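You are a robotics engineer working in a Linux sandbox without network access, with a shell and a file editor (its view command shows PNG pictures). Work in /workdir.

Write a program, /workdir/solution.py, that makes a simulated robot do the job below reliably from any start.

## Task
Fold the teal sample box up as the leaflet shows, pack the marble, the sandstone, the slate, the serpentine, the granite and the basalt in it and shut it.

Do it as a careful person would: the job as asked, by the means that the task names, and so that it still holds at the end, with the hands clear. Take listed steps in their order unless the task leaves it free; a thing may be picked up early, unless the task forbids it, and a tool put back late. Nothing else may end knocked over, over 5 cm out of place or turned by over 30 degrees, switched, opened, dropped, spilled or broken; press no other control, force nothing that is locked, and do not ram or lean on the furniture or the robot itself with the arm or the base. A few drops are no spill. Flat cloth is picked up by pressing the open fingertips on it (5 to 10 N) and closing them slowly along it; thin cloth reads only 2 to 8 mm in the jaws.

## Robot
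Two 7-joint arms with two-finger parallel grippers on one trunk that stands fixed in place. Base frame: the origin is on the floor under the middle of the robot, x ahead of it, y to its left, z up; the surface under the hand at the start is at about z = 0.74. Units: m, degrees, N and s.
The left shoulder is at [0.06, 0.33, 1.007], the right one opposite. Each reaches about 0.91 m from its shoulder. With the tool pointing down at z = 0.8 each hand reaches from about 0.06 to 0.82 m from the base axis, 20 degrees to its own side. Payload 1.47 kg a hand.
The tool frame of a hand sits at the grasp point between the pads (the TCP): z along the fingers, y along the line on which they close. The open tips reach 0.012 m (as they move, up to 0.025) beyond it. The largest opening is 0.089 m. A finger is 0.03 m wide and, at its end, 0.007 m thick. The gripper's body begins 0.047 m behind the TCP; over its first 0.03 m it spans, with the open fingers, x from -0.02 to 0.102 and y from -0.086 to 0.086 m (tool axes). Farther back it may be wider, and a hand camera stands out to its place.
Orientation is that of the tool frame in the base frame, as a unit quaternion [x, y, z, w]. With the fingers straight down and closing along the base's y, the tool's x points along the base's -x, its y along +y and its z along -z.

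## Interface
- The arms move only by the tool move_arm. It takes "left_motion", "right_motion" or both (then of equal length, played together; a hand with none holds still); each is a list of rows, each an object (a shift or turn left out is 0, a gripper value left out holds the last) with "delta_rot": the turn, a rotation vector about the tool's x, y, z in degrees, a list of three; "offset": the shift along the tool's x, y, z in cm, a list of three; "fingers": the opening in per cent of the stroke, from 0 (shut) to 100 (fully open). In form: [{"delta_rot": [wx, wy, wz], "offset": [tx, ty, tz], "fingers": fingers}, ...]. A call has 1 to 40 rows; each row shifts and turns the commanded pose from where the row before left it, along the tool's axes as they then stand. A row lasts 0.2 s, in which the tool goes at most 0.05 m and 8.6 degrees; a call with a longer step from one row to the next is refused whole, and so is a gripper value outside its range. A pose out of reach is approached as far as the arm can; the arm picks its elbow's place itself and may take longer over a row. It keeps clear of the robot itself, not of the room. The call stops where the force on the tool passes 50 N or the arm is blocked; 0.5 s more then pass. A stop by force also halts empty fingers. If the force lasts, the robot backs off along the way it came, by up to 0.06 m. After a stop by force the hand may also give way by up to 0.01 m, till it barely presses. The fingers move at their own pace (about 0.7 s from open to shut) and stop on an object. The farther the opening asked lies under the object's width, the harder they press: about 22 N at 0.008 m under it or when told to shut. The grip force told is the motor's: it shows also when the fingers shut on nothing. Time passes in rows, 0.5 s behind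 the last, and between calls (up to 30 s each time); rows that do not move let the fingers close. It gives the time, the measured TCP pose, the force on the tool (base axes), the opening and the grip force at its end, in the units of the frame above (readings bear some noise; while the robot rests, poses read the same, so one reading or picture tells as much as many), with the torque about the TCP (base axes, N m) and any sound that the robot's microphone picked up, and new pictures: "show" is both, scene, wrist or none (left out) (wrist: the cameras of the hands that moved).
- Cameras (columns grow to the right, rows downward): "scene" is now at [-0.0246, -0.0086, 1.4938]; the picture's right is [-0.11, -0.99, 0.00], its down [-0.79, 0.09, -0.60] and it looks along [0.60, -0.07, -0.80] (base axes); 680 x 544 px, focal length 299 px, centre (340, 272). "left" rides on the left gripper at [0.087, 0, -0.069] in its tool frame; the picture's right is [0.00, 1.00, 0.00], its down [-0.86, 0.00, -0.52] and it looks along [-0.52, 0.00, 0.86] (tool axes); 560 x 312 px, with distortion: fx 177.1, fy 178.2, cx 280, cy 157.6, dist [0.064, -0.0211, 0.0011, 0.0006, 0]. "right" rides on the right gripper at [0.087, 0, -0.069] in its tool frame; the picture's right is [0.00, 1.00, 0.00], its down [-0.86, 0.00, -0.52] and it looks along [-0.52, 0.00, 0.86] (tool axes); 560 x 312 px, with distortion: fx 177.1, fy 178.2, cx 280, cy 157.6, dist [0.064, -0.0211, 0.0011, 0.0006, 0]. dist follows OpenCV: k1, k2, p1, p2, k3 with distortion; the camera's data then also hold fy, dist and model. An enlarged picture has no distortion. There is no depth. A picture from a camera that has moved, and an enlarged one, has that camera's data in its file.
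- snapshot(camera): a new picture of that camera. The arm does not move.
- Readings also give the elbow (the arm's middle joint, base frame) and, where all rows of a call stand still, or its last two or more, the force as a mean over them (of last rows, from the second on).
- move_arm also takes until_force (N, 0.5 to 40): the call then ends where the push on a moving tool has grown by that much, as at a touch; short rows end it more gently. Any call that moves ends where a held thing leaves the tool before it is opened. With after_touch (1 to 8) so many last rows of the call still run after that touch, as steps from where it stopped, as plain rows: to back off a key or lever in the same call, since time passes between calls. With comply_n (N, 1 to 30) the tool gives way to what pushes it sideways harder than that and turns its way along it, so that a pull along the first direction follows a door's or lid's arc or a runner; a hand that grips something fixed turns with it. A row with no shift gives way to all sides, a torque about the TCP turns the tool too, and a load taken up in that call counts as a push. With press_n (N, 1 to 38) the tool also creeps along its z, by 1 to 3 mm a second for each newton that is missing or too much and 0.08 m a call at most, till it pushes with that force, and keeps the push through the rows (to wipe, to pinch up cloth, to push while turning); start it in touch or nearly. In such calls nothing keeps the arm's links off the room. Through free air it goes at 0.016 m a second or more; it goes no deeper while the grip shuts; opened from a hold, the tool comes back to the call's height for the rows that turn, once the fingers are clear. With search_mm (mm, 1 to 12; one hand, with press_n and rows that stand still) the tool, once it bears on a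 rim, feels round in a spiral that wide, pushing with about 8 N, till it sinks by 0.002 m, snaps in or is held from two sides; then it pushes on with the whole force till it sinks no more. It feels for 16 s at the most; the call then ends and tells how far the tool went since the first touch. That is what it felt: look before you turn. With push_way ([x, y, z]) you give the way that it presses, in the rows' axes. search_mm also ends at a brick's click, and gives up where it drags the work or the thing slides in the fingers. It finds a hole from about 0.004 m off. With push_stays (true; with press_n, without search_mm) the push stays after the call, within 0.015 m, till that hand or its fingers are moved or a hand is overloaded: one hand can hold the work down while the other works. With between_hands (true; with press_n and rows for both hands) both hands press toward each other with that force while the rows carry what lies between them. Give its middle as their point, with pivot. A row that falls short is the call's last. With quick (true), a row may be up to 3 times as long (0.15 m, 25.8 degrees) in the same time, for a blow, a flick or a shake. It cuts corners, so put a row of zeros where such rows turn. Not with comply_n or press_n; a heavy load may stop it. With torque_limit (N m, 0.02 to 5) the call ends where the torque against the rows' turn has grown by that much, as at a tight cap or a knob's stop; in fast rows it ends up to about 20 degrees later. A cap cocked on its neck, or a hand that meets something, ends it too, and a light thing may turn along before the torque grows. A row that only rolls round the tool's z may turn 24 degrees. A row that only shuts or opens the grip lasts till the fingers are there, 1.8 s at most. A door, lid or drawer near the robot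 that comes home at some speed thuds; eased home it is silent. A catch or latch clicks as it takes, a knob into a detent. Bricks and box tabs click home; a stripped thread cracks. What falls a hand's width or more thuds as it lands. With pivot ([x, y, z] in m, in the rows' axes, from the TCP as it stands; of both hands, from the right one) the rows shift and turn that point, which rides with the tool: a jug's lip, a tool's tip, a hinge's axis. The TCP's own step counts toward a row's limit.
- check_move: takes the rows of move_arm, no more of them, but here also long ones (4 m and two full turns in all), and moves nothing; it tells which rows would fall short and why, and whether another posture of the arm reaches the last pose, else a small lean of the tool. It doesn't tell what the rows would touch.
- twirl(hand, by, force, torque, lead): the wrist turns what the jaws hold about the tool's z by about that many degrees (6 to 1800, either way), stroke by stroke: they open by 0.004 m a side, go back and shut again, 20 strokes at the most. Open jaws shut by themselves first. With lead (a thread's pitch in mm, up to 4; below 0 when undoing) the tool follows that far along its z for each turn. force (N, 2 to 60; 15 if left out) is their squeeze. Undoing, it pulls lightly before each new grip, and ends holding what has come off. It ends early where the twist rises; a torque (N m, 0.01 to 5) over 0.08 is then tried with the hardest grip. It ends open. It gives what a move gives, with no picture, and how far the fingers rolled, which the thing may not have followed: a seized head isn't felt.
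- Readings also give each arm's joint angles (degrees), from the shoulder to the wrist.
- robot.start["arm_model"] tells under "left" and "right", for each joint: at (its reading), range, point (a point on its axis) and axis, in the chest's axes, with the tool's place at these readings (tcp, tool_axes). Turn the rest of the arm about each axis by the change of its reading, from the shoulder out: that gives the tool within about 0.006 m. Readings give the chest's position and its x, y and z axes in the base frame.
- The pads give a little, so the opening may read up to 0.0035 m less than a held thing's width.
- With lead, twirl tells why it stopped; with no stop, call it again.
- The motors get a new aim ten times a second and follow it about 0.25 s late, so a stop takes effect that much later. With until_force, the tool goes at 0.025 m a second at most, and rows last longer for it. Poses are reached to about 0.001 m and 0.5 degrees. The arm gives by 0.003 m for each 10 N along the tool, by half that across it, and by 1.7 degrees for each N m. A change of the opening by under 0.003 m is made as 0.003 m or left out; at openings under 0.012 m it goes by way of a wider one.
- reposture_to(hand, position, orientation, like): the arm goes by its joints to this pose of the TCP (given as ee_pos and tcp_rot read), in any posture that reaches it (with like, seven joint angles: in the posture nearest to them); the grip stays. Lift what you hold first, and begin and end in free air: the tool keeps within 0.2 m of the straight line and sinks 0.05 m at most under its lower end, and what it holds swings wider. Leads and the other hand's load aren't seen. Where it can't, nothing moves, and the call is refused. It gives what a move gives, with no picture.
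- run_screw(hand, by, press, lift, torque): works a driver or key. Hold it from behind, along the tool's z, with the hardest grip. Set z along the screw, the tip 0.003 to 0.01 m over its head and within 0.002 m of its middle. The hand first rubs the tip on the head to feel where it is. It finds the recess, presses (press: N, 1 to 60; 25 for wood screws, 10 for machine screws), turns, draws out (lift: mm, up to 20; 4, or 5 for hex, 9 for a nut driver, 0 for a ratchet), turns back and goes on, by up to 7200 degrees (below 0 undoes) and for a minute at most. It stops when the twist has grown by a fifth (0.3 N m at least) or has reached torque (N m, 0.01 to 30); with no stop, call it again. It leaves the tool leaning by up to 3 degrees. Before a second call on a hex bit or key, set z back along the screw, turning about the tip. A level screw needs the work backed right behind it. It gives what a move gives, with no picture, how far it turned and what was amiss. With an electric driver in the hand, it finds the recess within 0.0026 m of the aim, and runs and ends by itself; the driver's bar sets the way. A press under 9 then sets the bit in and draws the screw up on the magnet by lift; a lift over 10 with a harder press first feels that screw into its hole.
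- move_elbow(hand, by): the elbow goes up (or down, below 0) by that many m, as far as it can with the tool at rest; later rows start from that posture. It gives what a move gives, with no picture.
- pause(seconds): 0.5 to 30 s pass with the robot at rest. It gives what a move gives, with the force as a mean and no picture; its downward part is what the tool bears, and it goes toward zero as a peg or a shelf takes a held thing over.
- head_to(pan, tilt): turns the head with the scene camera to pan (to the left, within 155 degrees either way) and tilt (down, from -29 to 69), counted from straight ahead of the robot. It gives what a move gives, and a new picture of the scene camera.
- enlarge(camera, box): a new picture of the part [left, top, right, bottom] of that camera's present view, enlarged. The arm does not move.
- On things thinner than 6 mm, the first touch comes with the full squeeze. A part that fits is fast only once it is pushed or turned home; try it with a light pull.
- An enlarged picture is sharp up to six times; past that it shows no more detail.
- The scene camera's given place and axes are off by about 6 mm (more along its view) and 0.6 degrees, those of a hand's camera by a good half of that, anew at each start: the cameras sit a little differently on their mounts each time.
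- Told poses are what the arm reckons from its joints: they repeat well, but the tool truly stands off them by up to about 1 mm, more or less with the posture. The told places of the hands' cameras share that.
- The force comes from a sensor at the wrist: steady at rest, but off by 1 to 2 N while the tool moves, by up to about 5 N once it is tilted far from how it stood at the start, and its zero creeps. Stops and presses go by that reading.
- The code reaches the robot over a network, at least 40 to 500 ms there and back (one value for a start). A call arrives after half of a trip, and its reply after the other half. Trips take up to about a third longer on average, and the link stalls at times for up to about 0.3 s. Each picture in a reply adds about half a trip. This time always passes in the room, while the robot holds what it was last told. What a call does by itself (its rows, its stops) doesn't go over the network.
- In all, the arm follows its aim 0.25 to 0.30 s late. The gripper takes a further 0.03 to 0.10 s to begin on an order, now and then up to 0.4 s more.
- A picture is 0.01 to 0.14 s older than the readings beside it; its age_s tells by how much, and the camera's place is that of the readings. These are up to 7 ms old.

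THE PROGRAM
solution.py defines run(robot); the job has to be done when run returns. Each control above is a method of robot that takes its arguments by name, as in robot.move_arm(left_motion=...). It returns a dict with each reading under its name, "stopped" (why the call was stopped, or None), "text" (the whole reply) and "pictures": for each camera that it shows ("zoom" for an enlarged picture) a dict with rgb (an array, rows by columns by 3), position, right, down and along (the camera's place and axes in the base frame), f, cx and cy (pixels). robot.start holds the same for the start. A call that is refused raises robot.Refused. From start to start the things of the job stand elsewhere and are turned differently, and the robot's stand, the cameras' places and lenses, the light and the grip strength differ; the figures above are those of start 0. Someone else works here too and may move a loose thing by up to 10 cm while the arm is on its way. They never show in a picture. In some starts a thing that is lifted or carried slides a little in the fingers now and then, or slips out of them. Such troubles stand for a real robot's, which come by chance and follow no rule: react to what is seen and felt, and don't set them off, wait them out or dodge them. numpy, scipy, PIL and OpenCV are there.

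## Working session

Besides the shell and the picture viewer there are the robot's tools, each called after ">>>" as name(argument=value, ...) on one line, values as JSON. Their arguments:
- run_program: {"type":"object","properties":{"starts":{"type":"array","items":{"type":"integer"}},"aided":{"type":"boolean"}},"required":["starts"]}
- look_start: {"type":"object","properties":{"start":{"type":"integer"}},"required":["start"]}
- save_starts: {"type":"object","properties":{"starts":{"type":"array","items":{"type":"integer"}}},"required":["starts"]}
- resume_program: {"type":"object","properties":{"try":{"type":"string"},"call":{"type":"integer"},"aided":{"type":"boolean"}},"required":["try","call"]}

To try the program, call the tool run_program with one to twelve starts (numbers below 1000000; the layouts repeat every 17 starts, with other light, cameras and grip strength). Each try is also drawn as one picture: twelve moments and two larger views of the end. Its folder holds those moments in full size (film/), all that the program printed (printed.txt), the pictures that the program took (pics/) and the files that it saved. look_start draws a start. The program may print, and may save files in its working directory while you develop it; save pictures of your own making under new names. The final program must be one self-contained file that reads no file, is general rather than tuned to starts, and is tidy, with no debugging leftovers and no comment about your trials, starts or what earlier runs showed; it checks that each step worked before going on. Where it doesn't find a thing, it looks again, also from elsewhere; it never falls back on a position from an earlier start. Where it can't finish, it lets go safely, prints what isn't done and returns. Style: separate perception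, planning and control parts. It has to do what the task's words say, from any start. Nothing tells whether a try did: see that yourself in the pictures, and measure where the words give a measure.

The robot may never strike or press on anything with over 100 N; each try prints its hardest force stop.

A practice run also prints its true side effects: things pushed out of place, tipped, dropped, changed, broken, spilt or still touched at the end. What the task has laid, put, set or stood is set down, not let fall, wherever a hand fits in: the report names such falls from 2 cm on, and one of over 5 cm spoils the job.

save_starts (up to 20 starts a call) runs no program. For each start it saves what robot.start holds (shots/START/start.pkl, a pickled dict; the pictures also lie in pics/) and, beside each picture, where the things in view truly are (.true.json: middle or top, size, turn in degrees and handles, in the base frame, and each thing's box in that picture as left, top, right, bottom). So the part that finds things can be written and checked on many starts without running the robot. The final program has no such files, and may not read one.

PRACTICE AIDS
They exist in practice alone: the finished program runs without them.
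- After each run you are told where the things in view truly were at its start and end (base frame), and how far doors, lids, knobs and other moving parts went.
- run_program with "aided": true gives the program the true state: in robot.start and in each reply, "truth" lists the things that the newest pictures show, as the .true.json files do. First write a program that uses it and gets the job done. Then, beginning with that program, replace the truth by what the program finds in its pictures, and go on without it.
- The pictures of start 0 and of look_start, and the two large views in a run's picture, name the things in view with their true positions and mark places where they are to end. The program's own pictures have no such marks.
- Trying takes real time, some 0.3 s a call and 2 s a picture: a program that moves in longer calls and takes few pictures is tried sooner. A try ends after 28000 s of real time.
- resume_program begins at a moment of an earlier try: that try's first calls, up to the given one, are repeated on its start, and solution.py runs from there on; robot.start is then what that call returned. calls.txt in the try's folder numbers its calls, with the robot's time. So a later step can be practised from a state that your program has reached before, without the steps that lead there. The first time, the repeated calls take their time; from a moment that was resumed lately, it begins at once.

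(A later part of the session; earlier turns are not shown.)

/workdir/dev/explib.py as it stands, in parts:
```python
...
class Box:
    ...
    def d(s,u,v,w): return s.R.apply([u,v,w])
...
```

```bash
cd /workdir && cat dev/steps.py && cat dev/e10.py && cat dev/e9.py
```

```text
HAND={1:"left",-1:"right"}
def reach(gap): return -29.3+np.sqrt(3025-(gap/2-9)**2)
def pct(gap): return float(np.clip(gap/88.8*100,0,100))
def G(B,p,R,gap=0,x=0,y=0,z=0):
    """pose that puts the tool point (x,y,tip+z) at box point p (mm)"""
    return at(B.p(*p),R,pct(gap),np.array([x,y,reach(gap)+z])/1000)
def mv(g,h,w,**kw): return g.go(**{h:w},**kw)
def Fb(g,B,h): return B.R.inv().apply(g.force(h))
def tipb(g,B,h,x=0,y=0): return B.inv(tip(g,h,np.array([x,y,reach(g.last[h+"_finger_gap"]*1000)])/1000))
def st(g,B,tag,hands=HANDS):
    t=f"[{g.n}] {tag}"
    for h in hands: t+=f" | {h[0]} {np.round(tipb(g,B,h),1)} F={np.round(Fb(g,B,h),1)} g={g.last[h+'_finger_gap']*1000:.1f}"
    if g.last["stopped"]: t+=" STOP "+g.last["stopped"][11:70]
    for l in g.last["text"].split("\n"):
        if "reach" in l or "sound" in l.lower() or "heard" in l or "click" in l or "micro" in l: t+=" ## "+l[:160]
    print(t)
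def look(g,B,name=None,c=(0,0,20),half=80,up=True):
    r=g.zoom(B.p(*c),half,name); T=things(r)
    if g.verbose: print("   T:",angles(r).replace("right ","R").replace("left ","L").replace("front ","f").replace("back ","b").replace("; "," ").replace("wall top","top").replace("inner wall","inner").replace("lid wing","wing"))
    for k in getattr(g,"watch",()):
        x=T.get("teal sample box "+k)
        if x: print("      ",k,np.round(B.inv(np.array(x["centre"]))),"pivot",np.round(B.inv(np.array(x["pivot"]))))
    b=T.get("teal sample box")
    if up and b and b["tilt"]<3:
        B.o[:2]=b["centre"][:2]
        yaw=B.R.as_euler("xyz",degrees=True)[2]
        B.R=Rot.from_euler("z",np.clip(yaw,b["yaw"]+89.5,b["yaw"]+90.5),degrees=True)
    return T
def outward(B,s,tilt=0): return B.tool([0,-s*sd(tilt),-cd(tilt)],[0,s,0])
def nudge(g,h,d,n,rows=5,**kw):
    R=g.pose(h)[1]; o=(R.inv().apply(d)*100/rows).tolist()
    g.last=g.r.move_arm(**{h+"_motion":[{"offset":o}]*rows+[{}]*n},**kw); g.n+=1; g.sync(h)
def hold_at(g,B,s,u,v,n=22,R=None):
    h=HAND[s]; R=outward(B,s,12) if R is None else R
    mv(g,h,[G(B,(u,v,80),R),G(B,(u,v,20),R),G(B,(u,v,9),R)])
    hold(g,h,n,[0,0,-1],rows=8); st(g,B,"hold",[h])
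    F=g.force(h)*[1,1,0]
    nudge(g,h,F*0.0005,2,press_n=n,push_stays=True,push_way=R.inv().apply([0,0,-1]).tolist()); st(g,B,"relief",[h])
def bite(g,B,h,d,n):
    way=g.pose(h)[1].inv().apply(d).tolist()
    nudge(g,h,np.zeros(3),2,press_n=n,push_way=way,push_stays=True); st(g,B,"press",[h])
    return way
def lift(g,B,h,w=90):
    t=tipb(g,B,h); p,R=g.pose(h); g.sync(h); mv(g,h,[(p+[0,0,(w-t[2])/1000],R,None)]); g.sync(h)
def side(g,B,s,u=0,top=140,waits=(0,)):
    h=HAND[s]; R=outward(B,s)
    def P(v,w): return G(B,(u,s*v,w),R,x=-15.5)
    a0,w0=edge_lift(g,B,h,R,(u,s*161.5),(0,s),50,36); d=a0-1; print("a0,w0",a0,w0)
    def A(th,r=40): return P(111.5+d+r*cd(th)+1.5*sd(th),w0+1.5+r*sd(th)-1.5*cd(th))
    path=[P(166.5+d,w0+1.5)]+[P(111.5+d+51*cd(th)+1.5*sd(th),w0+1.5+(50*sd(th)-50*sd(14))*0.96) for th in range(14,91,4)]
    mv(g,h,path,step=0.006); st(g,B,"90",[h])
    for wait in waits:
        mv(g,h,[A(th) for th in range(100,top+1,5)],step=0.004); st(g,B,"over")
        if wait: g.r.pause(seconds=wait)
        if len(waits)>1: look(g,B)
        mv(g,h,[A(th,41) for th in range(top-10,89,-10)]+[P(140,42)],step=0.008)
        if len(waits)>1: look(g,B)
    mv(g,h,[P(140,80)])
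def ear(g,B,s,e,gap_end=14,w=8,wait=2.5):
    """e=-1 front, +1 back"""
    h=HAND[s]; R=B.tool([0,0,-1],[1,0,0]); uh=-64 if e<0 else 63
    def P(a,b,gap,w=w): return G(B,(uh-e*b,s*(111.5-(a-gap/2)),w),R,gap)
    mv(g,h,[P(-42,-45,0,80),P(-42,-45,0,24)]); mv(g,h,[P(-32,-45,0,22),P(-28,-45,0)],step=0.005)
    path=[]
    for psi in range(0,91,10):
        ca,cb=45*sd(psi)-1.5*cd(psi),-45*cd(psi)-1.5*sd(psi)
        k=np.clip((psi-20)/40,0,1)
        a=ca-(13.5*(1-k)+7*k); b=cb-(8*(1-k)+15.5*k)
        path.append(P(a,b,max(0,a+16)))
    mv(g,h,path,step=0.005); st(g,B,"ear90",[h])
    mv(g,h,[P(42,-6,56),P(39,5,52),P(35,14,42),P(28,21,32)],step=0.004); st(g,B,"ear135",[h])
    mv(g,h,[P(21,26,22.5),P(gap_end-1.5,30,gap_end),P(gap_end-1.5,30,gap_end)],step=0.003); st(g,B,"pinch",[h])
    g.r.pause(seconds=wait); look(g,B)
    mv(g,h,[P(28,21,36),P(39,5,54),P(42,-15,56),P(42,-25,56),P(42,-25,56,85)],step=0.01)

def edge_lift(g,B,h,R,edge,out,radius,top,n=11):
    edge=np.array(edge,float); out=np.array(out,float); xs=-15.5*np.sign(R.apply([1,0,0])@B.d(*out,0))
    def P(a,w): return G(B,(*(edge+a*out),w),R,x=xs)
    mv(g,h,[P(6,80),P(6,12)]); mv(g,h,[P(6,4)],step=0.004)
    mv(g,h,[P(6,-4)],until_force=3,step=0.002); w0=tipb(g,B,h)[2]; st(g,B,"table",[h])
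    mv(g,h,[P(3,w0-0.3)],step=0.002)
    way=bite(g,B,h,-B.d(*out,0),n); a0=(tipb(g,B,h,xs)[:2]-edge)@out
    g.cmd[h]=P(a0,w0)[:2]
    hs=[0.7,1.4,2.1,2.8,3.6,4.6,6]+list(np.arange(8,radius*sd(top),2.6))
    mv(g,h,[P(a0-radius+np.sqrt(radius**2-z*z),w0+z) for z in hs],press_n=n,push_way=way); st(g,B,"arc",[h])
    g.sync(h); g.cmd[h]=(g.cmd[h][0]-B.d(*out,0)*0.004,g.cmd[h][1])
    mv(g,h,[P(a0+8,tipb(g,B,h)[2])],step=0.005); g.sync(h)
    return a0,w0
def front(g,B,s=-1,v=35):
    h=HAND[s]; R=B.tool([0,0,-1],[1,0,0])
    mv(g,h,[G(B,(-195,s*40,90),R)])
    a0,w0=edge_lift(g,B,h,R,(-173.5,s*15),(-1,0),106,36,n=8); print(a0,w0)
    R=outward(B,s)
    def P(a,w,gap=0): return G(B,(a-gap/2,s*v,w),R,gap)     # a: pad face of the inner finger
    mv(g,h,[P(-200,70)])
    look(g,B,"f41",c=(-80,0,40))
    path=[P(-196,6)]+[P(-66.5-13.5-107*cd(th)-1.5*sd(th),6+(107*sd(th)-107*sd(14))) for th in range(14,91,4)]
    mv(g,h,path[:11],step=0.008); st(g,B,"50",[h])
    look(g,B,"f50",c=(-80,0,40))
    mv(g,h,path[11:],step=0.008); st(g,B,"up",[h])
    look(g,B,"f90",c=(-80,0,40))
SHUT=np.array([(7,0),(-7,0),(13.5,8),(-13.5,8)])
def inner_pt(phi,r):
    a1=min(90,phi-min(12,phi/2)); n=np.array([-cd(phi),sd(phi)])
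    return np.array([-66.5+7.5*sd(a1)+r*sd(phi),52+7.5*cd(a1)+r*cd(phi)])+1.5*n,n
def roll1(g,B,s=-1,v=0,stops=(75,105,135,160,180),leave=False):
    h=HAND[s]; R=outward(B,s)
    def A(phi):
        c,n=inner_pt(phi,30+6*min(1,phi/90)); c=c+n*(SHUT@-n).max()-[2*np.clip((phi-50)/40,0,1),0]
        return G(B,(c[0],s*v,c[1]),R)
    for p0,p1 in zip((0,)+stops,stops):
        mv(g,h,[A(phi) for phi in range(p0+5,p1+1,5)],step=0.004); st(g,B,f"roll{p1}"); look(g,B,f"r{p1}",up=False)
    if not leave: return
    g.r.pause(seconds=2)
    mv(g,h,[A(phi) for phi in range(stops[-1]-15,30,-15)]+[G(B,(-80,s*v,115),R),G(B,(-130,s*v,115),R)],step=0.015); look(g,B,"r1",c=(-40,0,40))
def tongs(B,s,v,O,I):
    O=np.array(O,float); I=np.array(I,float); d=I-O; gap=np.hypot(*d); d/=gap; c=(O+I)/2
    return G(B,(c[0],s*v,c[1]),B.tool([d[1],0,-d[0]],[0,s,0]),gap)
def unroll(g,B,s=-1,v=0):
    h=HAND[s]; R=outward(B,s)
    mv(g,h,[G(B,(u,s*v,w),R) for u,w in ((-30,30),(-26,50),(-32,70),(-50,95),(-70,115))],step=0.012); look(g,B,"r1",c=(-40,0,40))
def roll2(g,B,s=-1,v=0):
    h=HAND[s]
    def T(I,tau,gap): return tongs(B,s,v,np.array(I)-gap*np.array([cd(tau),sd(tau)]),I)
    mv(g,h,[T((-95,115),40,56),T((-78,84),40,56)])
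    mv(g,h,[T((-68,74),40,56),T((-50,70),36,56),T((-34,64),28,56)],step=0.005,ang=4); st(g,B,"up",[h]); look(g,B,"r2",c=(-40,0,40),up=False)
    def A(phi):
        I,n=inner_pt(phi,np.interp(phi,[90,160],[35,38])); I=I-n*np.interp(phi,[90,150],[2,4])
        tau=np.interp(phi,[90,130],[22,0]); return T(I,tau,(I[0]+np.interp(phi,[90,140],[76,69]))/cd(tau))
    for p0,p1 in ((85,120),(120,155)):
        mv(g,h,[A(phi) for phi in range(p0+5,p1+1,5)],step=0.004,ang=4); st(g,B,f"tongs{p1}",[h]); look(g,B,f"t{p1}",c=(-40,0,40),up=False)
    R=outward(B,s)
    for c,gap in ((-58,16),(-60,8),(-62,0)):
        mv(g,h,[G(B,(c,s*v,15),R,20)[:2]+(pct(gap),)]*3,step=0.003); st(g,B,f"pinch{gap}",[h]); look(g,B,up=False)
    Image.fromarray(g.r.snapshot(camera=h)["pictures"][h]["rgb"]).save("cam.png")
def lean(B,t): return B.tool([sd(t),0,-cd(t)],[1,0,0.001])
def grip_side(g,B,s,u=0,t=0,w=18):
    h=HAND[s]; R=lean(B,t)
    def P(v,d,gap): return G(B,(u-d*sd(t),s*v,w+d*cd(t)),R,gap)
    mv(g,h,[P(116,70,50),P(116,40,50)]); mv(g,h,[P(116,0,50)],step=0.015)
    mv(g,h,[P(113.5,0,24),P(111.5,0,12),P(111.5,0,0),P(111.5,0,0)],step=0.003); st(g,B,"grip",[h])
def pitch(g,B,h,pose,u,angs,rise=1.0):
    """turn about the table line at u; angle > 0 lifts the back"""
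    p,R=pose; c=B.p(u,0,0); path=[]
    for a in angs:
        Q=Rot.from_rotvec(B.d(0,-1,0)*np.radians(a))
        path.append((c+Q.apply(p-c)+[0,0,rise*0.001*min(1,abs(a)/10)],Q*R,None))
    mv(g,h,path,step=0.02,ang=5)
def regrip(g,B,s,u=0,w=18,t=0):
    h=HAND[s]; R=lean(B,t)
    def P(v,gap): return G(B,(u,s*v,w),R,gap)
    mv(g,h,[(None,None,pct(14))]*2); mv(g,h,[P(111.5,14)],step=0.01); mv(g,h,[P(111.5,0),P(111.5,0),P(111.5,0)],step=0.003); st(g,B,"regrip",[h])
def raise_front(g,B,s=-1,v=20,t0=24):
    h=HAND[s]; R=outward(B,s)
    def P(a,w,gap=0): return G(B,(a-gap/2,s*v,w),R,gap)     # a: pad face of the inner finger
    mv(g,h,[P(-192,120),P(-192,25)])
    path=[P(-66.5-13.5-107*cd(th)-1.5*sd(th),107*sd(th)-19) for th in range(t0,91,4)]
    mv(g,h,path[:8],step=0.008); mv(g,h,path[8:],step=0.008); st(g,B,"up",[h])
def pinch_front(g,B,s,v,tilt=15,w=16):
    h=HAND[s]; R=outward(B,s,tilt)
    def P(c,d,gap,f=None): return G(B,(c,s*(v+d*sd(tilt)),w+d*cd(tilt)),R,gap)[:2]+(pct(gap if f is None else f),)
    mv(g,h,[P(-55,70,46),P(-55,40,46)]); mv(g,h,[P(-55,0,46)],step=0.015); st(g,B,"down")
    for c,gap,f in ((-56,28,28),(-59,18,18),(-62,12,8),(-62.5,10,0)):
        mv(g,h,[P(c,0,gap,f)]*3,step=0.003); st(g,B,f"pinch{f}"); look(g,B,up=False)
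def roll3(g,B,s=-1,v=15,t0=24,tilt=15):
    h=HAND[s]; R=outward(B,s,tilt)
    def P(u,w): return G(B,(u,s*(v+15),w),R,x=15.5)
    mv(g,h,[P(-192,120),P(-192,21)])
    mv(g,h,[P(-66.5-13.5-107*cd(th)-1.5*sd(th),107*sd(th)-23) for th in range(t0,91,4)],step=0.008); st(g,B,"up",[h])
    def A(phi):
        c,n=inner_pt(phi,30+6*min(1,phi/90)); c=c+n*(SHUT@-n).max()-[2*np.clip((phi-50)/40,0,1),0]
        return P(*c)
    mv(g,h,[A(phi) for phi in range(5,106,5)],step=0.004); st(g,B,"roll105"); look(g,B,up=False)
    mv(g,h,[A(phi) for phi in range(110,161,5)],step=0.004); st(g,B,"roll160"); look(g,B,up=False)
    mv(g,h,[P(-30,14),P(-24,7)],step=0.003); st(g,B,"low"); look(g,B,up=False)
    hold(g,h,22,[0,0,-1],rows=8); st(g,B,"hold"); look(g,B,up=False)
def pinch_front(g,B,s,v,tilt=0,w=16):
    h=HAND[s]; R=outward(B,s,tilt)
    def P(c,d,gap,f=None): return G(B,(c,s*(v+d*sd(tilt)),w+d*cd(tilt)),R,gap)[:2]+(pct(gap if f is None else f),)
    mv(g,h,[P(-52,70,52),P(-52,40,52)]); mv(g,h,[P(-52,0,52)],step=0.015); st(g,B,"down")
    for c,gap,f in ((-52,36,36),(-57,22,22),(-61,14,8),(-62.5,10,0)):
        mv(g,h,[P(c,0,gap,f)]*3,step=0.003); st(g,B,f"pinch{f} {g.last[h+'_gripper_force']}"); look(g,B,up=False)
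def grip_side(g,B,s,u=0,t=0,w=18):
    h=HAND[s]; R=lean(B,t)
    def P(v,d,gap): return G(B,(u,s*v,w+d),R,gap)
    mv(g,h,[P(116,75,44),P(116,45,44)]); mv(g,h,[P(116,0,44)],step=0.015)
    mv(g,h,[P(113.5,0,24),P(111.5,0,12),P(111.5,0,0),P(111.5,0,0)],step=0.003); st(g,B,"grip",[h])
def pitch(g,B,h,pose,u,angs,rise=1.0):
    p,R=pose; c=B.p(u,0,1.5); path=[]
    for a in angs:
        Q=Rot.from_rotvec(B.d(0,-1,0)*np.radians(a))
        path.append((c+Q.apply(p-c)+[0,0,rise*0.001*min(1,abs(a)/10)],Q*R,None))
    mv(g,h,path,step=0.02,ang=5)
def carry_box(g,B,h,B2,up=1.5):
    p,R=g.cmd[h]; Q=B2.R*B.R.inv(); p2=B2.o+Q.apply(p-B.o); z=np.array([0,0,up/1000])
    mv(g,h,[(p+z,R,None),(p2+z,Q*R,None),(p2,Q*R,None)],step=0.015,ang=3)
    B.o=B2.o.copy(); B.R=B2.R
SH={"left":np.array([.06,.33,1.007]),"right":np.array([.06,-.33,1.007])}
def down_tool(h,p,ydir):
    x=np.cross(ydir,[0,0,-1.]); 
    if x@(p-SH[h])<0: x=-x
    return tool([0,0,-1],x)
def pack(g,B,h,pos,yaw,slot,width,slide=0):
    a=np.radians(yaw+(0 if width==55 else 90)); S=Box(pos,0); R=down_tool(h,S.o,[np.cos(a),np.sin(a),0])
    mv(g,h,[G(S,(0,0,170),R,width+16),G(S,(0,0,35),R,width+16)]); mv(g,h,[G(S,(0,0,6),R,width)[:2]+(None,)],step=0.015)
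    mv(g,h,[(None,None,pct(width-12))]*3); gap=g.last[h+"_finger_gap"]*1000
    R2=down_tool(h,B.p(*slot,0),B.d(0,1,0) if width==55 else B.d(1,0,0))
    def P(w,du=0): return G(B,(slot[0]+du,slot[1],w),R2,width)[:2]+(None,)
    mv(g,h,[G(S,(0,0,170),R,width)[:2]+(None,),P(170,slide),P(70,slide)]); mv(g,h,[P(14,slide)],step=0.02); st(g,B,'low',[h])
    if slide: mv(g,h,[P(11,slide),P(11)],step=0.003)
    mv(g,h,[P(6)],until_force=4,step=0.002); st(g,B,f"set {gap:.1f}",[h])
    mv(g,h,[(None,None,pct(width+3.5))]*3+[P(30)],step=0.015); mv(g,h,[P(170),G(B,(0,(1 if h=="left" else -1)*260,170),R2,width)[:2]+(None,)])
def lidp(beta,eps,x,t=0):
    return np.array([66.5+51*cd(beta)+x*cd(eps)-t*sd(eps),1.5+51*sd(beta)+x*sd(eps)+t*cd(eps)])
def both(g,f,**kw): return g.go(left=f(1),right=f(-1),**kw)
def wings(g,B,b0=38.5,top=108,wait=3):
    def R0(s): return tool([0,-s*sd(20),-cd(20)],[0,-s,0])
    def A(s,b,gap,back=0,up=0):
        e=lidp(b,b,107); return G(B,(e[0]+1.5+back-gap/2,s*137,e[1]-np.interp(b,[40,88],[20,27])+up),B.R*R0(s),gap)
    both(g,lambda s:[A(s,b0,64,14,70),A(s,b0,64,14)])
    both(g,lambda s:[A(s,b,np.interp(b,[40,88],[64,24])) for b in np.linspace(b0,88,10)],step=0.015); st(g,B,"up"); look(g,B,"w0",(60,0,100),110,up=False)
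    H=lidp(88,90,80)
    def W(s,a,gap=3,f=0,up=0):
        Q=Rot.from_euler("z",s*a,degrees=True); p=np.array([H[0],s*107,H[1]+up])+Q.apply([0,s*30,0])
        return G(B,p,B.R*Q*R0(s),gap)[:2]+(pct(f),)
    both(g,lambda s:[W(s,0,10,10),W(s,0),W(s,0),W(s,0)],step=0.005); st(g,B,"grip")
    both(g,lambda s:[W(s,a) for a in np.linspace(0,top,16)]); st(g,B,"rolled"); g.r.pause(seconds=wait); look(g,B,"w1",(60,0,100),110,up=False)
    both(g,lambda s:[W(s,a) for a in np.linspace(top,62,7)]+[W(s,62,3,22)]*3+[W(s,62,22,22,85)]); look(g,B,"w2",(60,0,100),110,up=False)
def tuck(g,B,s=-1,b0=45,fold=118,wait=3,v=0):
    h=HAND[s]
    def R(l): return B.tool([sd(l),0,-cd(l)],[0,-s,0])
    def A(b,gap,back=0,up=0):
        e=lidp(b,b,164); return G(B,(e[0]+1.5+back-gap/2,s*v,e[1]-20+up),R(0),gap)
    mv(g,h,[A(b0,70,20,60),A(b0,70,20)]); mv(g,h,[A(b,np.interp(b,[45,65],[70,30])) for b in np.linspace(b0,65,5)],step=0.012); st(g,B,"up",[h])
    def T(b,l,gap=3,f=0,r=16):
        H=lidp(b,b,121); return G(B,(H[0]-r*sd(l),s*v,H[1]+r*cd(l)),R(l),gap)[:2]+(pct(f),)
    mv(g,h,[T(65,0,16,16,20),T(65,0,6,6),T(65,0),T(65,0),T(65,0)],step=0.005); st(g,B,"grip",[h]); look(g,B,"t0",(60,0,100),110,up=False)
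    L=fold-40
    mv(g,h,[T(65-15*k,L*k) for k in np.linspace(0,1,14)]); st(g,B,"rolled",[h]); g.r.pause(seconds=wait); look(g,B,"t1",(60,0,100),110,up=False)
    mv(g,h,[T(50,l) for l in np.linspace(L,28,7)]+[T(50,28,3,26)]*3+[T(50,28,26,26,100)]); look(g,B,"t2",(60,0,100),110,up=False)
def corner(B,s,beta,eps,alpha,x=80,a=28,back=0,lean_eps=None,tilt=10,H=None):
    """open fingers astride the lid's side edge"""
    le=eps if lean_eps is None else lean_eps
    Q=Rot.from_euler("y",-(le-90),degrees=True)      # lid upright: l=+w, n=-u
    A=np.array([107-a,-1.5-back]); Bc=np.array([107+a*cd(alpha)+1.5*sd(alpha),a*sd(alpha)-1.5*cd(alpha)])
    c=Bc-A; gap=np.hypot(*c); c/=gap; o=np.array([c[1],-c[0]]); m=(A+Bc)/2+15.5*o
    def vec(vt): return Q.apply([-vt[1],s*vt[0],0])
    H=lidp(beta,eps,x) if H is None else H
    R=tool(Q.apply([0,0,-1]),vec(o))
    return G(B,np.array([H[0],0,H[1]])+vec(m),B.R*R,gap)
def guide(g,B,b0=45,to=140):
    def A(s,b,back=0,up=0):
        e=lidp(b,b,123); return corner(B,s,b,b,25,back=back,lean_eps=90,H=e+[0,up-np.interp(b,[45,90],[18,40])],a=32)
    both(g,lambda s:[A(s,b0,18,80),A(s,b0,18)])
    both(g,lambda s:[A(s,b) for b in np.linspace(b0,90,10)],step=0.015); st(g,B,"up"); look(g,B,"c0",(60,0,100),110,up=False)
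    both(g,lambda s:[corner(B,s,90,90,a) for a in (40,55,70,85,96)]+[corner(B,s,90,e,96) for e in (95,100,105,110,115)],step=0.008); st(g,B,"115"); look(g,B,"c1",(30,0,80),110,up=False)
    both(g,lambda s:[corner(B,s,90,e,96) for e in range(118,to+1,3)],step=0.008); st(g,B,"in"); look(g,B,"c2",(30,0,80),110,up=False)
def tuck_in(g,B,s=-1,v=0):
    h=HAND[s]; o=HAND[-s]
    Rb=B.tool([0.1,s*sd(40),-cd(40)],[1,0,0]); Rb=B.tool([0,s*sd(40),-cd(40)],[1,0,0])
    mv(g,o,[G(B,(105,-s*20,190),Rb),G(B,(105,-s*10,25),Rb)]); mv(g,o,[G(B,(85,-s*10,25),Rb)],step=0.005); st(g,B,"stop",[o])
    def V(th,phi,r=23,xa=90,up=0,more=0):
        A=lidp(90,180-th,xa,-1.5); F=lidp(90,180-th,123+r*cd(phi)+1.5*sd(phi),r*sd(phi)-1.5*cd(phi))
        return tongs(B,s,v,F+[-more,up],A+[0,up])
    mv(g,h,[V(38,62,up=70),V(38,62,up=8)])
    mv(g,h,[V(th,p) for th,p in ((37,65),(36,75),(35,85),(33,95),(30,105),(26,110))],step=0.004,ang=4); st(g,B,"fold"); look(g,B,"k0",(0,0,60),110,up=False)
    mv(g,h,[V(th,110) for th in (23,20,17,15)],step=0.004,ang=4); st(g,B,"in"); look(g,B,"k1",(0,0,60),110,up=False)
    def D(th,gap,l): 
        A=lidp(90,180-th,90,-1.5); return tongs(B,s,v,A-gap*np.array([cd(l),sd(l)]),A)
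    mv(g,h,[D(14,48,14),D(12,58,8),D(8,62,4),D(3,62,0),D(0,62,0)],step=0.004,ang=4); st(g,B,"down"); look(g,B,"k2",(0,0,60),110,up=False)
    lift(g,B,h,110); look(g,B,up=False)
    R=outward(B,s); mv(g,h,[G(B,(-42,0,110),R)]*3+[G(B,(-42,0,70),R)]); hold(g,h,15,[0,0,-1],rows=12); st(g,B,"press"); look(g,B,up=False)
    lift(g,B,h,130); mv(g,o,[G(B,(105,-s*20,25),Rb),G(B,(105,-s*20,150),Rb),G(B,(60,-s*260,200),Rb)]); mv(g,h,[G(B,(0,s*260,200),R)])
    look(g,B,"k3",(0,0,40),80,up=False); g.r.pause(seconds=30); look(g,B,up=False)
def main(g):
    b=things(g.r.start)["teal sample box"]; c=np.array(b["centre"]); B=Box(c,b["yaw"]+90); D=[]
    def keep(r,k,h=None):
        P=dict(r["pictures"][k]); P["rgb"]=cv2.imencode(".png",P["rgb"])[1]
        D.append(dict(P=P,h=h,pose=(r[h+"_ee_pos"],r[h+"_tcp_rot"]) if h else None,truth=r.get("truth")))
    def park(s): rep(g,HAND[s],np.array([.40,s*.42,1.0]),tool([0,0,-1],[1,0,0]),tries=3)
    park(1); park(-1)
    r=g.r.snapshot(camera="scene"); keep(r,"scene"); g.cam=r["pictures"]["scene"]
    m=B.p(50,0,0)
    keep(g.zoom(m,85),"zoom"); keep(g.zoom(np.array([c[0]+.03,c[1]+.3,.74]),85),"zoom"); keep(g.zoom(np.array([c[0]+.03,c[1]-.3,.74]),85),"zoom")
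    for s in (1,-1):
        h=HAND[s]
        for p,R in ((m+[-.03,s*.07,.24],tool([0,0,-1],[0,s,0])),(m+[-.02,s*.12,.22],tool([0,-s*sd(25),-cd(25)],[1,0,0])),(m+[-.09,0,.24],tool([sd(15),0,-cd(15)],[0,-s,0]))):
            mv(g,h,[(p,R,100)]); keep(g.r.snapshot(camera=h),h,h)
        print(g.last[h+"_joint angles"])
        mv(g,h,[(np.array([.40,s*.42,1.0]),tool([0,0,-1],[1,0,0]),100)])
    pickle.dump(D,open("cal.pkl","wb")); print({k:(v if k!="rgb" else 0) for k,v in D[1]["P"].items()} if abs(c[0]-.529)<.001 else "")
def main(g):
    B=Box([0.529,-0.088],6.4)
    g.go(left=[(None,None,0)],right=[(None,None,0)])
    rep(g,"right",*G(B,(0,-175,150),outward(B,-1))[:2])
    rep(g,"left",*G(B,(0,60,150),outward(B,1,12))[:2])
    hold_at(g,B,1,0,45); side(g,B,-1,top=155,waits=(5,)); look(g,B,"s1")
    lift(g,B,"left"); mv(g,"left",[G(B,(0,180,90),outward(B,1))])
    hold_at(g,B,-1,0,-45); side(g,B,1,top=155,waits=(5,)); look(g,B,"s2")
    ear(g,B,1,-1,gap_end=18); look(g,B,"e1")
    lift(g,B,"right"); mv(g,"right",[G(B,(-60,-170,90),outward(B,-1))])
    grip_side(g,B,1,u=0,t=-10); look(g,B); ear(g,B,-1,-1,gap_end=18); look(g,B,"e2")
```

```bash
cd /workdir && cat dev/lay.py && python3 dev/lay.py | head -60
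```

```text
import json,numpy as np,pickle
def truth(k):
    T={}
    for c in ('left','right','scene'):
        t=json.load(open(f'/workdir/shots/{k}/pics/000_{c}.true.json'))
        for x in t['things']: T[x['name']]=x
    return T
STONES=['marble','sandstone','slate','serpentine','granite','basalt']
if __name__=="__main__":
  names=set()
  for k in range(17):
    T=truth(k); names|=set(T); b=T['teal sample box']; c=np.array(b['centre']); a=np.radians(b['yaw']+90)
    R=np.array([[np.cos(a),np.sin(a)],[-np.sin(a),np.cos(a)]])
    s=pickle.load(open(f'/workdir/shots/{k}/start.pkl','rb'))
    o=f"{k:2d} {c[0]:.2f} {c[1]:+.2f} {b['yaw']+90:+3.0f} |"
    for n in STONES+['leaflet']:
        if n in T:
            p=R@(np.array(T[n]['centre'][:2])-c[:2])*1000; o+=f" {n[:2]}({p[0]:.0f},{p[1]:.0f})"
            if n=='leaflet': o+=str(T[n]['size'])+str(T[n]['yaw']-b['yaw'])
        else: o+=f" {n[:2]}?"
    print(o)
  print([n for n in names if 'teal' not in n]); print(s.keys())
 0 0.53 -0.09  +6 | ma(18,247) sa(25,-287) sl(147,-206) se(56,379) gr(-64,236) ba(-114,-189) le?
 1 0.53 +0.16 -18 | ma(136,236) sa(-28,-291) sl(60,-273) se(-127,192) gr(4,309) ba(211,-339) le?
 2 0.51 +0.03  +5 | ma(-2,345) sa(71,-232) sl(-109,-257) se(92,268) gr(-83,207) ba(-167,-339) le?
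 3 0.55 -0.02 +10 | ma(32,225) sa(-28,-262) sl(-144,-331) se(110,359) gr(182,201) ba(-38,-367) le?
 4 0.52 +0.13 +26 | ma(60,228) sa(-170,-202) sl(-112,-301) se(314,147) gr(81,302) ba(-31,-361) le?
 5 0.58 -0.03  +5 | ma(79,397) sa(84,-249) sl(-82,-240) se(155,245) gr(3,219) ba(-58,-330) le?
 6 0.50 +0.06 -22 | ma(55,360) sa(213,-185) sl(126,-215) se(117,281) gr(-22,270) ba(-28,-253) le?
 7 0.48 -0.01 +23 | ma(40,308) sa(202,-233) sl(-176,-311) se(161,398) gr(205,191) ba(13,-208) le?
 8 0.59 +0.04 +25 | ma(26,317) sa(-115,-368) sl(-12,-256) se(219,235) gr(107,230) ba(3,-391) le?
 9 0.50 +0.03 -14 | ma(-188,220) sa(34,-230) sl(150,-203) se(37,239) gr(-12,320) ba(280,-207) le?
10 0.57 -0.01  -3 | ma(-132,227) sa(68,-239) sl(-91,-375) se(113,203) gr(32,299) ba(-58,-240) le?
11 0.54 -0.06 -29 | ma(-204,234) sa(41,-262) sl(-64,-243) se(-121,193) gr(-247,330) ba(147,-194) le?
12 0.59 +0.07 -25 | ma(-271,236) sa(136,-198) sl(248,-157) se(-44,286) gr(-148,246) ba(68,-314) le?
13 0.52 +0.06  +6 | ma(-62,277) sa(283,-267) sl(-11,-263) se(149,340) gr(63,297) ba(101,-220) le?
14 0.48 -0.04  +9 | ma(70,372) sa(-104,-249) sl(118,-235) se(118,246) gr(-28,256) ba(-178,-184) le?
15 0.58 -0.01 -26 | ma(-183,298) sa(198,-233) sl(-39,-259) se(-148,228) gr(-320,305) ba(70,-221) le?
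16 0.44 -0.01  +0 | ma(-48,279) sa(271,-211) sl(184,-333) se(218,208) gr(68,241) ba(77,-354) le?
['slate', 'granite', 'serpentine', 'basalt', 'marble', 'sandstone']
dict_keys(['stopped', 'text', 't', 'left_ee_pos', 'left_tcp_rot', 'left_contact_force', 'left_ft_torque', 'left_finger_gap', 'left_gripper_force', 'left_joint angles', 'left_elbow', 'right_ee_pos', 'right_tcp_rot', 'right_contact_force', 'right_ft_torque', 'right_finger_gap', 'right_gripper_force', 'right_joint angles', 'right_elbow', 'chest position', 'chest axes', 'head pan, tilt', 'pictures', 'arm_model'])
```

```bash
cd /workdir && ls runs | tail -20 && ls runs/046_start0/pics && cat runs/046_start0/pics/*zoom*.json | head -60; cat dev/mont.py; cat shots/0/pics/000_scene.true.json | python3 -c "import json,sys; d=json.load(sys.stdin); [print(x) for x in d['things']]; print({k:v for k,v in d.items() if k!='things'})"
```

```text
032_start0
033_start0
034_start0
035_start0
036_start0
037_start0
038_start0
039_start0
040_start0
041_start0
042_start0
043_start0
044_start0
045_start0
046_start0
046_start1
046_start12
046_start16
046_start4
046_start8
000_left.json
000_left.png
000_right.json
000_right.png
000_scene.json
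000_scene.png
004_scene.json
004_scene.png
005_zoom.json
005_zoom.png
006_zoom.json
006_zoom.png
007_zoom.json
007_zoom.png
010_left.json
010_left.png
{"position": [-0.0246, -0.0086, 1.4938], "right": [-0.1108, -0.9938, 0.0], "down": [-0.7918, 0.0883, -0.6044], "along": [0.6006, -0.067, -0.7967], "f": 1195.0, "cx": 332.0, "cy": 308.0, "age_s": 0.029}{"position": [-0.0246, -0.0086, 1.4938], "right": [-0.1108, -0.9938, 0.0], "down": [-0.7918, 0.0883, -0.6044], "along": [0.6006, -0.067, -0.7967], "f": 1195.0, "cx": 704.0, "cy": 256.0, "age_s": 0.021}{"position": [-0.0246, -0.0086, 1.4938], "right": [-0.1108, -0.9938, 0.0], "down": [-0.7918, 0.0883, -0.6044], "along": [0.6006, -0.067, -0.7967], "f": 1195.0, "cx": -40.0, "cy": 324.0, "age_s": 0.05}import sys
from PIL import Image, ImageDraw
fs=sys.argv[2:]; cols=int(sys.argv[1]); w=min(680,1500//cols); h=int(w*0.8)
W=Image.new('RGB',(cols*w,((len(fs)+cols-1)//cols)*h))
for i,f in enumerate(fs):
    im=Image.open(f).convert('RGB'); im.thumbnail((w,h),Image.LANCZOS); ImageDraw.Draw(im).text((3,3),f.split('/')[-1],fill=(255,0,0)); W.paste(im,((i%cols)*w,(i//cols)*h))
W.save('/workdir/v/m.png')
{'name': 'teal sample box', 'centre': [0.529, -0.088, 0.741], 'size': [0.223, 0.133, 0.003], 'yaw': -84.0, 'tilt': 0, 'foot_top_z': [0.74, 0.743], 'box': [308, 252, 389, 299]}
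{'name': 'marble', 'centre': [0.521, 0.16, 0.75], 'size': [0.055, 0.04, 0.02], 'yaw': -40.0, 'tilt': 0, 'foot_top_z': [0.74, 0.76], 'box': [255, 272, 278, 294]}
{'name': 'teal sample box inside', 'top': [0.531, -0.088, 0.743], 'size': [0.196, 0.096], 'yaw': -84.0}
{'name': 'sandstone', 'centre': [0.584, -0.371, 0.75], 'size': [0.055, 0.04, 0.02], 'yaw': -15.0, 'tilt': 0, 'foot_top_z': [0.74, 0.76], 'box': [425, 243, 439, 260]}
{'name': 'slate', 'centre': [0.697, -0.277, 0.75], 'size': [0.055, 0.04, 0.02], 'yaw': 101.0, 'tilt': 0, 'foot_top_z': [0.74, 0.76], 'box': [386, 222, 406, 237]}
{'name': 'serpentine', 'centre': [0.545, 0.295, 0.75], 'size': [0.055, 0.04, 0.02], 'yaw': 49.0, 'tilt': 0, 'foot_top_z': [0.74, 0.76], 'box': [210, 270, 233, 291]}
{'name': 'granite', 'centre': [0.441, 0.14, 0.75], 'size': [0.055, 0.04, 0.02], 'yaw': 69.0, 'tilt': 0, 'foot_top_z': [0.74, 0.76], 'box': [260, 296, 284, 314]}
{'name': 'basalt', 'centre': [0.435, -0.288, 0.75], 'size': [0.055, 0.04, 0.02], 'yaw': -105.0, 'tilt': 0, 'foot_top_z': [0.74, 0.76], 'box': [409, 284, 430, 300]}
{'name': 'teal sample box left front ear', 'centre': [0.422, 0.038, 0.741], 'handles': [[0.401, 0.025, 0.741]], 'moves': 'turns', 'axis': [-0.11, 0.99, 0.0], 'pivot': [0.451, 0.042, 0.741], 'now': -0.0, 'shut_open': [90.0, 0.0], 'box': [299, 298, 318, 319]}
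{'name': 'teal sample box left side', 'centre': [0.514, 0.048, 0.741], 'moves': 'turns', 'axis': [0.99, 0.11, 0.0], 'pivot': [0.517, 0.023, 0.741], 'now': 0.0, 'shut_open': [90.0, 0.0], 'box': [293, 265, 315, 302]}
{'name': 'teal sample box right side', 'centre': [0.545, -0.224, 0.741], 'moves': 'turns', 'axis': [-0.99, -0.11, 0.0], 'pivot': [0.542, -0.199, 0.741], 'now': 0.0, 'shut_open': [90.0, 0.0], 'box': [376, 250, 404, 284]}
{'name': 'teal sample box right back ear', 'centre': [0.636, -0.214, 0.741], 'handles': [[0.657, -0.207, 0.741]], 'moves': 'turns', 'axis': [0.11, -0.99, 0.0], 'pivot': [0.608, -0.218, 0.741], 'now': 0.0, 'shut_open': [90.0, 0.0], 'box': [372, 238, 390, 253]}
{'name': 'teal sample box right front ear', 'centre': [0.453, -0.234, 0.741], 'handles': [[0.43, -0.233, 0.741]], 'moves': 'turns', 'axis': [-0.11, 0.99, 0.0], 'pivot': [0.482, -0.232, 0.741], 'now': -0.0, 'shut_open': [90.0, 0.0], 'box': [389, 281, 408, 301]}
{'name': 'teal sample box left back ear', 'centre': [0.605, 0.059, 0.741], 'handles': [[0.628, 0.051, 0.741]], 'moves': 'turns', 'axis': [0.11, -0.99, 0.0], 'pivot': [0.577, 0.056, 0.741], 'now': 0.0, 'shut_open': [90.0, 0.0], 'box': [292, 252, 308, 268]}
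{'name': 'teal sample box front wall', 'centre': [0.438, -0.098, 0.741], 'moves': 'turns', 'axis': [-0.11, 0.99, 0.0], 'pivot': [0.463, -0.095, 0.741], 'now': -0.0, 'shut_open': [90.0, 0.0], 'box': [316, 285, 395, 315]}
{'name': 'teal sample box wall top', 'centre': [0.409, -0.102, 0.741], 'moves': 'turns', 'axis': [-0.11, 0.99, 0.0], 'pivot': [0.413, -0.101, 0.741], 'now': -0.0, 'shut_open': [90.0, 0.0], 'box': [320, 299, 394, 316]}
{'time_s': 0.0}
```

View /workdir/start0/pics/000_scene.png

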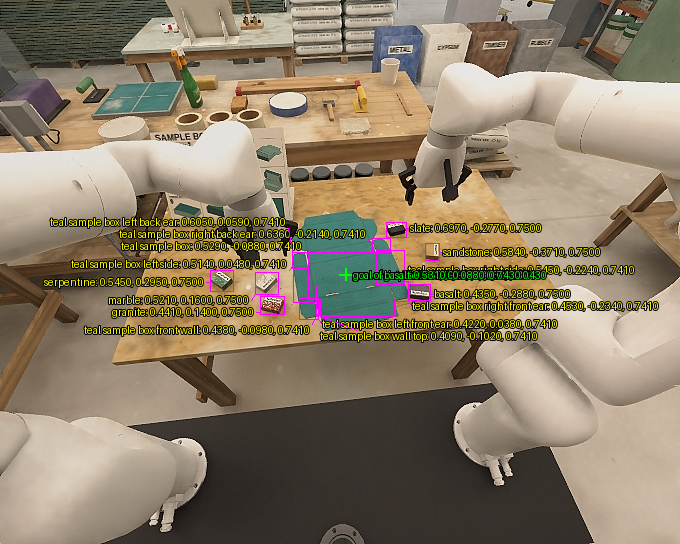

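```bash
cd /workdir && sed -i 's/pose=(r\[h+"_ee_pos"\],r\[h+"_tcp_rot"\])/pose=(g.last[h+"_ee_pos"],g.last[h+"_tcp_rot"])/' dev/e10.py && cat dev/explib.py dev/kin.py dev/steps.py dev/e10.py > solution.py && python3 dev/mont.py 3 runs/046_start0/pics/004_scene.png runs/046_start0/pics/005_zoom.png runs/046_start0/pics/006_zoom.png runs/046_start0/pics/007_zoom.png runs/046_start0/pics/010_left.png runs/046_start12/pics/005_zoom.png
```

```text
(no output)
```

View /workdir/v/m.png

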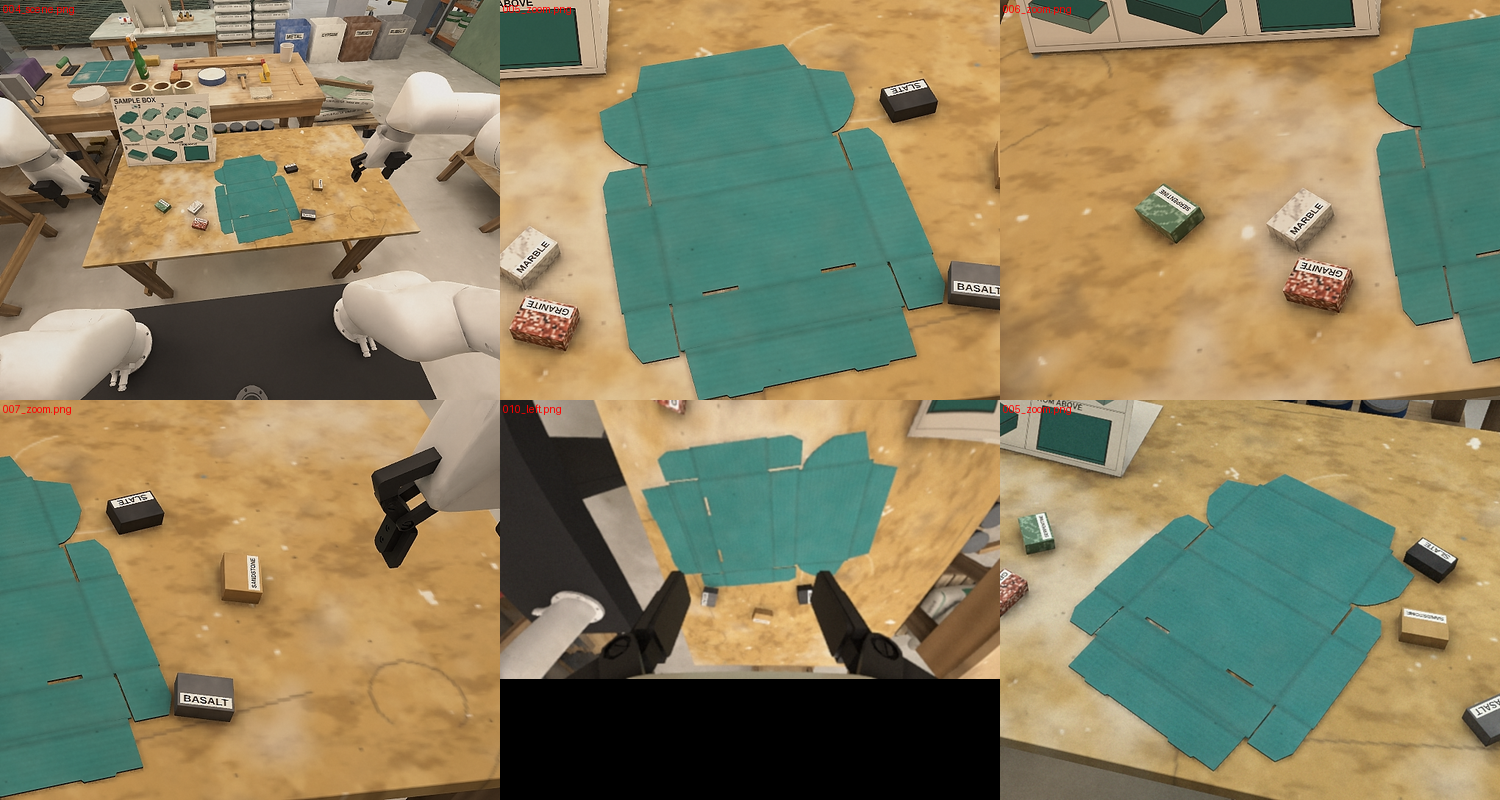

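>>> run_program(starts=[0])

```text
start 0: the program crashed; ended at 0 s after 0 calls; force stops 0; side effects: none; picture: runs/047_start0/film.png
truly, at the start (base frame, m): teal sample box middle [0.529, -0.088, 0.741], turned -84.0 degrees; marble middle [0.521, 0.16, 0.75], turned -40.0 degrees; teal sample box inside top [0.531, -0.088, 0.743], turned -84.0 degrees; sandstone middle [0.584, -0.371, 0.75], turned -15.0 degrees; slate middle [0.697, -0.277, 0.75], turned 101.0 degrees; serpentine middle [0.545, 0.295, 0.75], turned 49.0 degrees; granite middle [0.441, 0.14, 0.75], turned 69.0 degrees; basalt middle [0.435, -0.288, 0.75], turned -105.0 degrees; teal sample box left front ear middle [0.422, 0.038, 0.741], turned to -0.0 degrees (shut 90.0, open 0.0); teal sample box left side middle [0.514, 0.048, 0.741], turned to 0.0 degrees (shut 90.0, open 0.0); teal sample box right side middle [0.545, -0.224, 0.741], turned to 0.0 degrees (shut 90.0, open 0.0); teal sample box right back ear middle [0.636, -0.214, 0.741], turned to 0.0 degrees (shut 90.0, open 0.0); teal sample box right front ear middle [0.453, -0.234, 0.741], turned to -0.0 degrees (shut 90.0, open 0.0); teal sample box left back ear middle [0.605, 0.059, 0.741], turned to 0.0 degrees (shut 90.0, open 0.0); teal sample box front wall middle [0.438, -0.098, 0.741], turned to -0.0 degrees (shut 90.0, open 0.0); teal sample box wall top middle [0.409, -0.102, 0.741], turned to -0.0 degrees (shut 90.0, open 0.0)
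truly, at the end (base frame, m): teal sample box middle [0.529, -0.088, 0.741], turned -84.0 degrees; marble middle [0.521, 0.16, 0.75], turned -40.0 degrees; teal sample box inside top [0.531, -0.088, 0.743], turned -84.0 degrees; sandstone middle [0.584, -0.371, 0.75], turned -15.0 degrees; slate middle [0.697, -0.277, 0.75], turned 101.0 degrees; serpentine middle [0.545, 0.295, 0.75], turned 49.0 degrees; granite middle [0.441, 0.14, 0.75], turned 69.0 degrees; basalt middle [0.435, -0.288, 0.75], turned -105.0 degrees; teal sample box left front ear middle [0.422, 0.038, 0.741], turned to -0.0 degrees (shut 90.0, open 0.0); teal sample box left side middle [0.514, 0.048, 0.741], turned to 0.0 degrees (shut 90.0, open 0.0); teal sample box right side middle [0.545, -0.224, 0.741], turned to 0.0 degrees (shut 90.0, open 0.0); teal sample box right back ear middle [0.636, -0.214, 0.741], turned to 0.0 degrees (shut 90.0, open 0.0); teal sample box right front ear middle [0.453, -0.234, 0.741], turned to -0.0 degrees (shut 90.0, open 0.0); teal sample box left back ear middle [0.605, 0.059, 0.741], turned to 0.0 degrees (shut 90.0, open 0.0); teal sample box front wall middle [0.438, -0.098, 0.741], turned to -0.0 degrees (shut 90.0, open 0.0); teal sample box wall top middle [0.409, -0.102, 0.741], turned to -0.0 degrees (shut 90.0, open 0.0)
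truly, parts that move: teal sample box left front ear turns from 90 (shut) to 0 (open) degrees: -0 at the start, -0 to -0 on the way, -0 at the end; teal sample box left side turns from 90 (shut) to 0 (open) degrees: 0 at the start, 0 to 0 on the way, 0 at the end; teal sample box right side turns from 90 (shut) to 0 (open) degrees: 0 at the start, 0 to 0 on the way, 0 at the end; teal sample box right back ear turns from 90 (shut) to 0 (open) degrees: 0 at the start, 0 to 0 on the way, 0 at the end; teal sample box right front ear turns from 90 (shut) to 0 (open) degrees: -0 at the start, -0 to -0 on the way, -0 at the end; teal sample box left back ear turns from 90 (shut) to 0 (open) degrees: 0 at the start, 0 to 0 on the way, 0 at the end; teal sample box front wall turns from 90 (shut) to 0 (open) degrees: -0 at the start, -0 to -0 on the way, -0 at the end; teal sample box wall top turns from 90 (shut) to 0 (open) degrees: -0 at the start, -0 to -0 on the way, -0 at the end
Traceback (most recent call last):
  File "solution.py", line 129, in run
    try: main(g)
         ~~~~^^^
  File "solution.py", line 438, in main
    b=things(g.r.start)["teal sample box"]; c=np.array(b["centre"]); B=Box(c,b["yaw"]+90); D=[]
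      ~~~~~~~~~~~~~~~~~^^^^^^^^^^^^^^^^^^^
KeyError: 'teal sample box'
```

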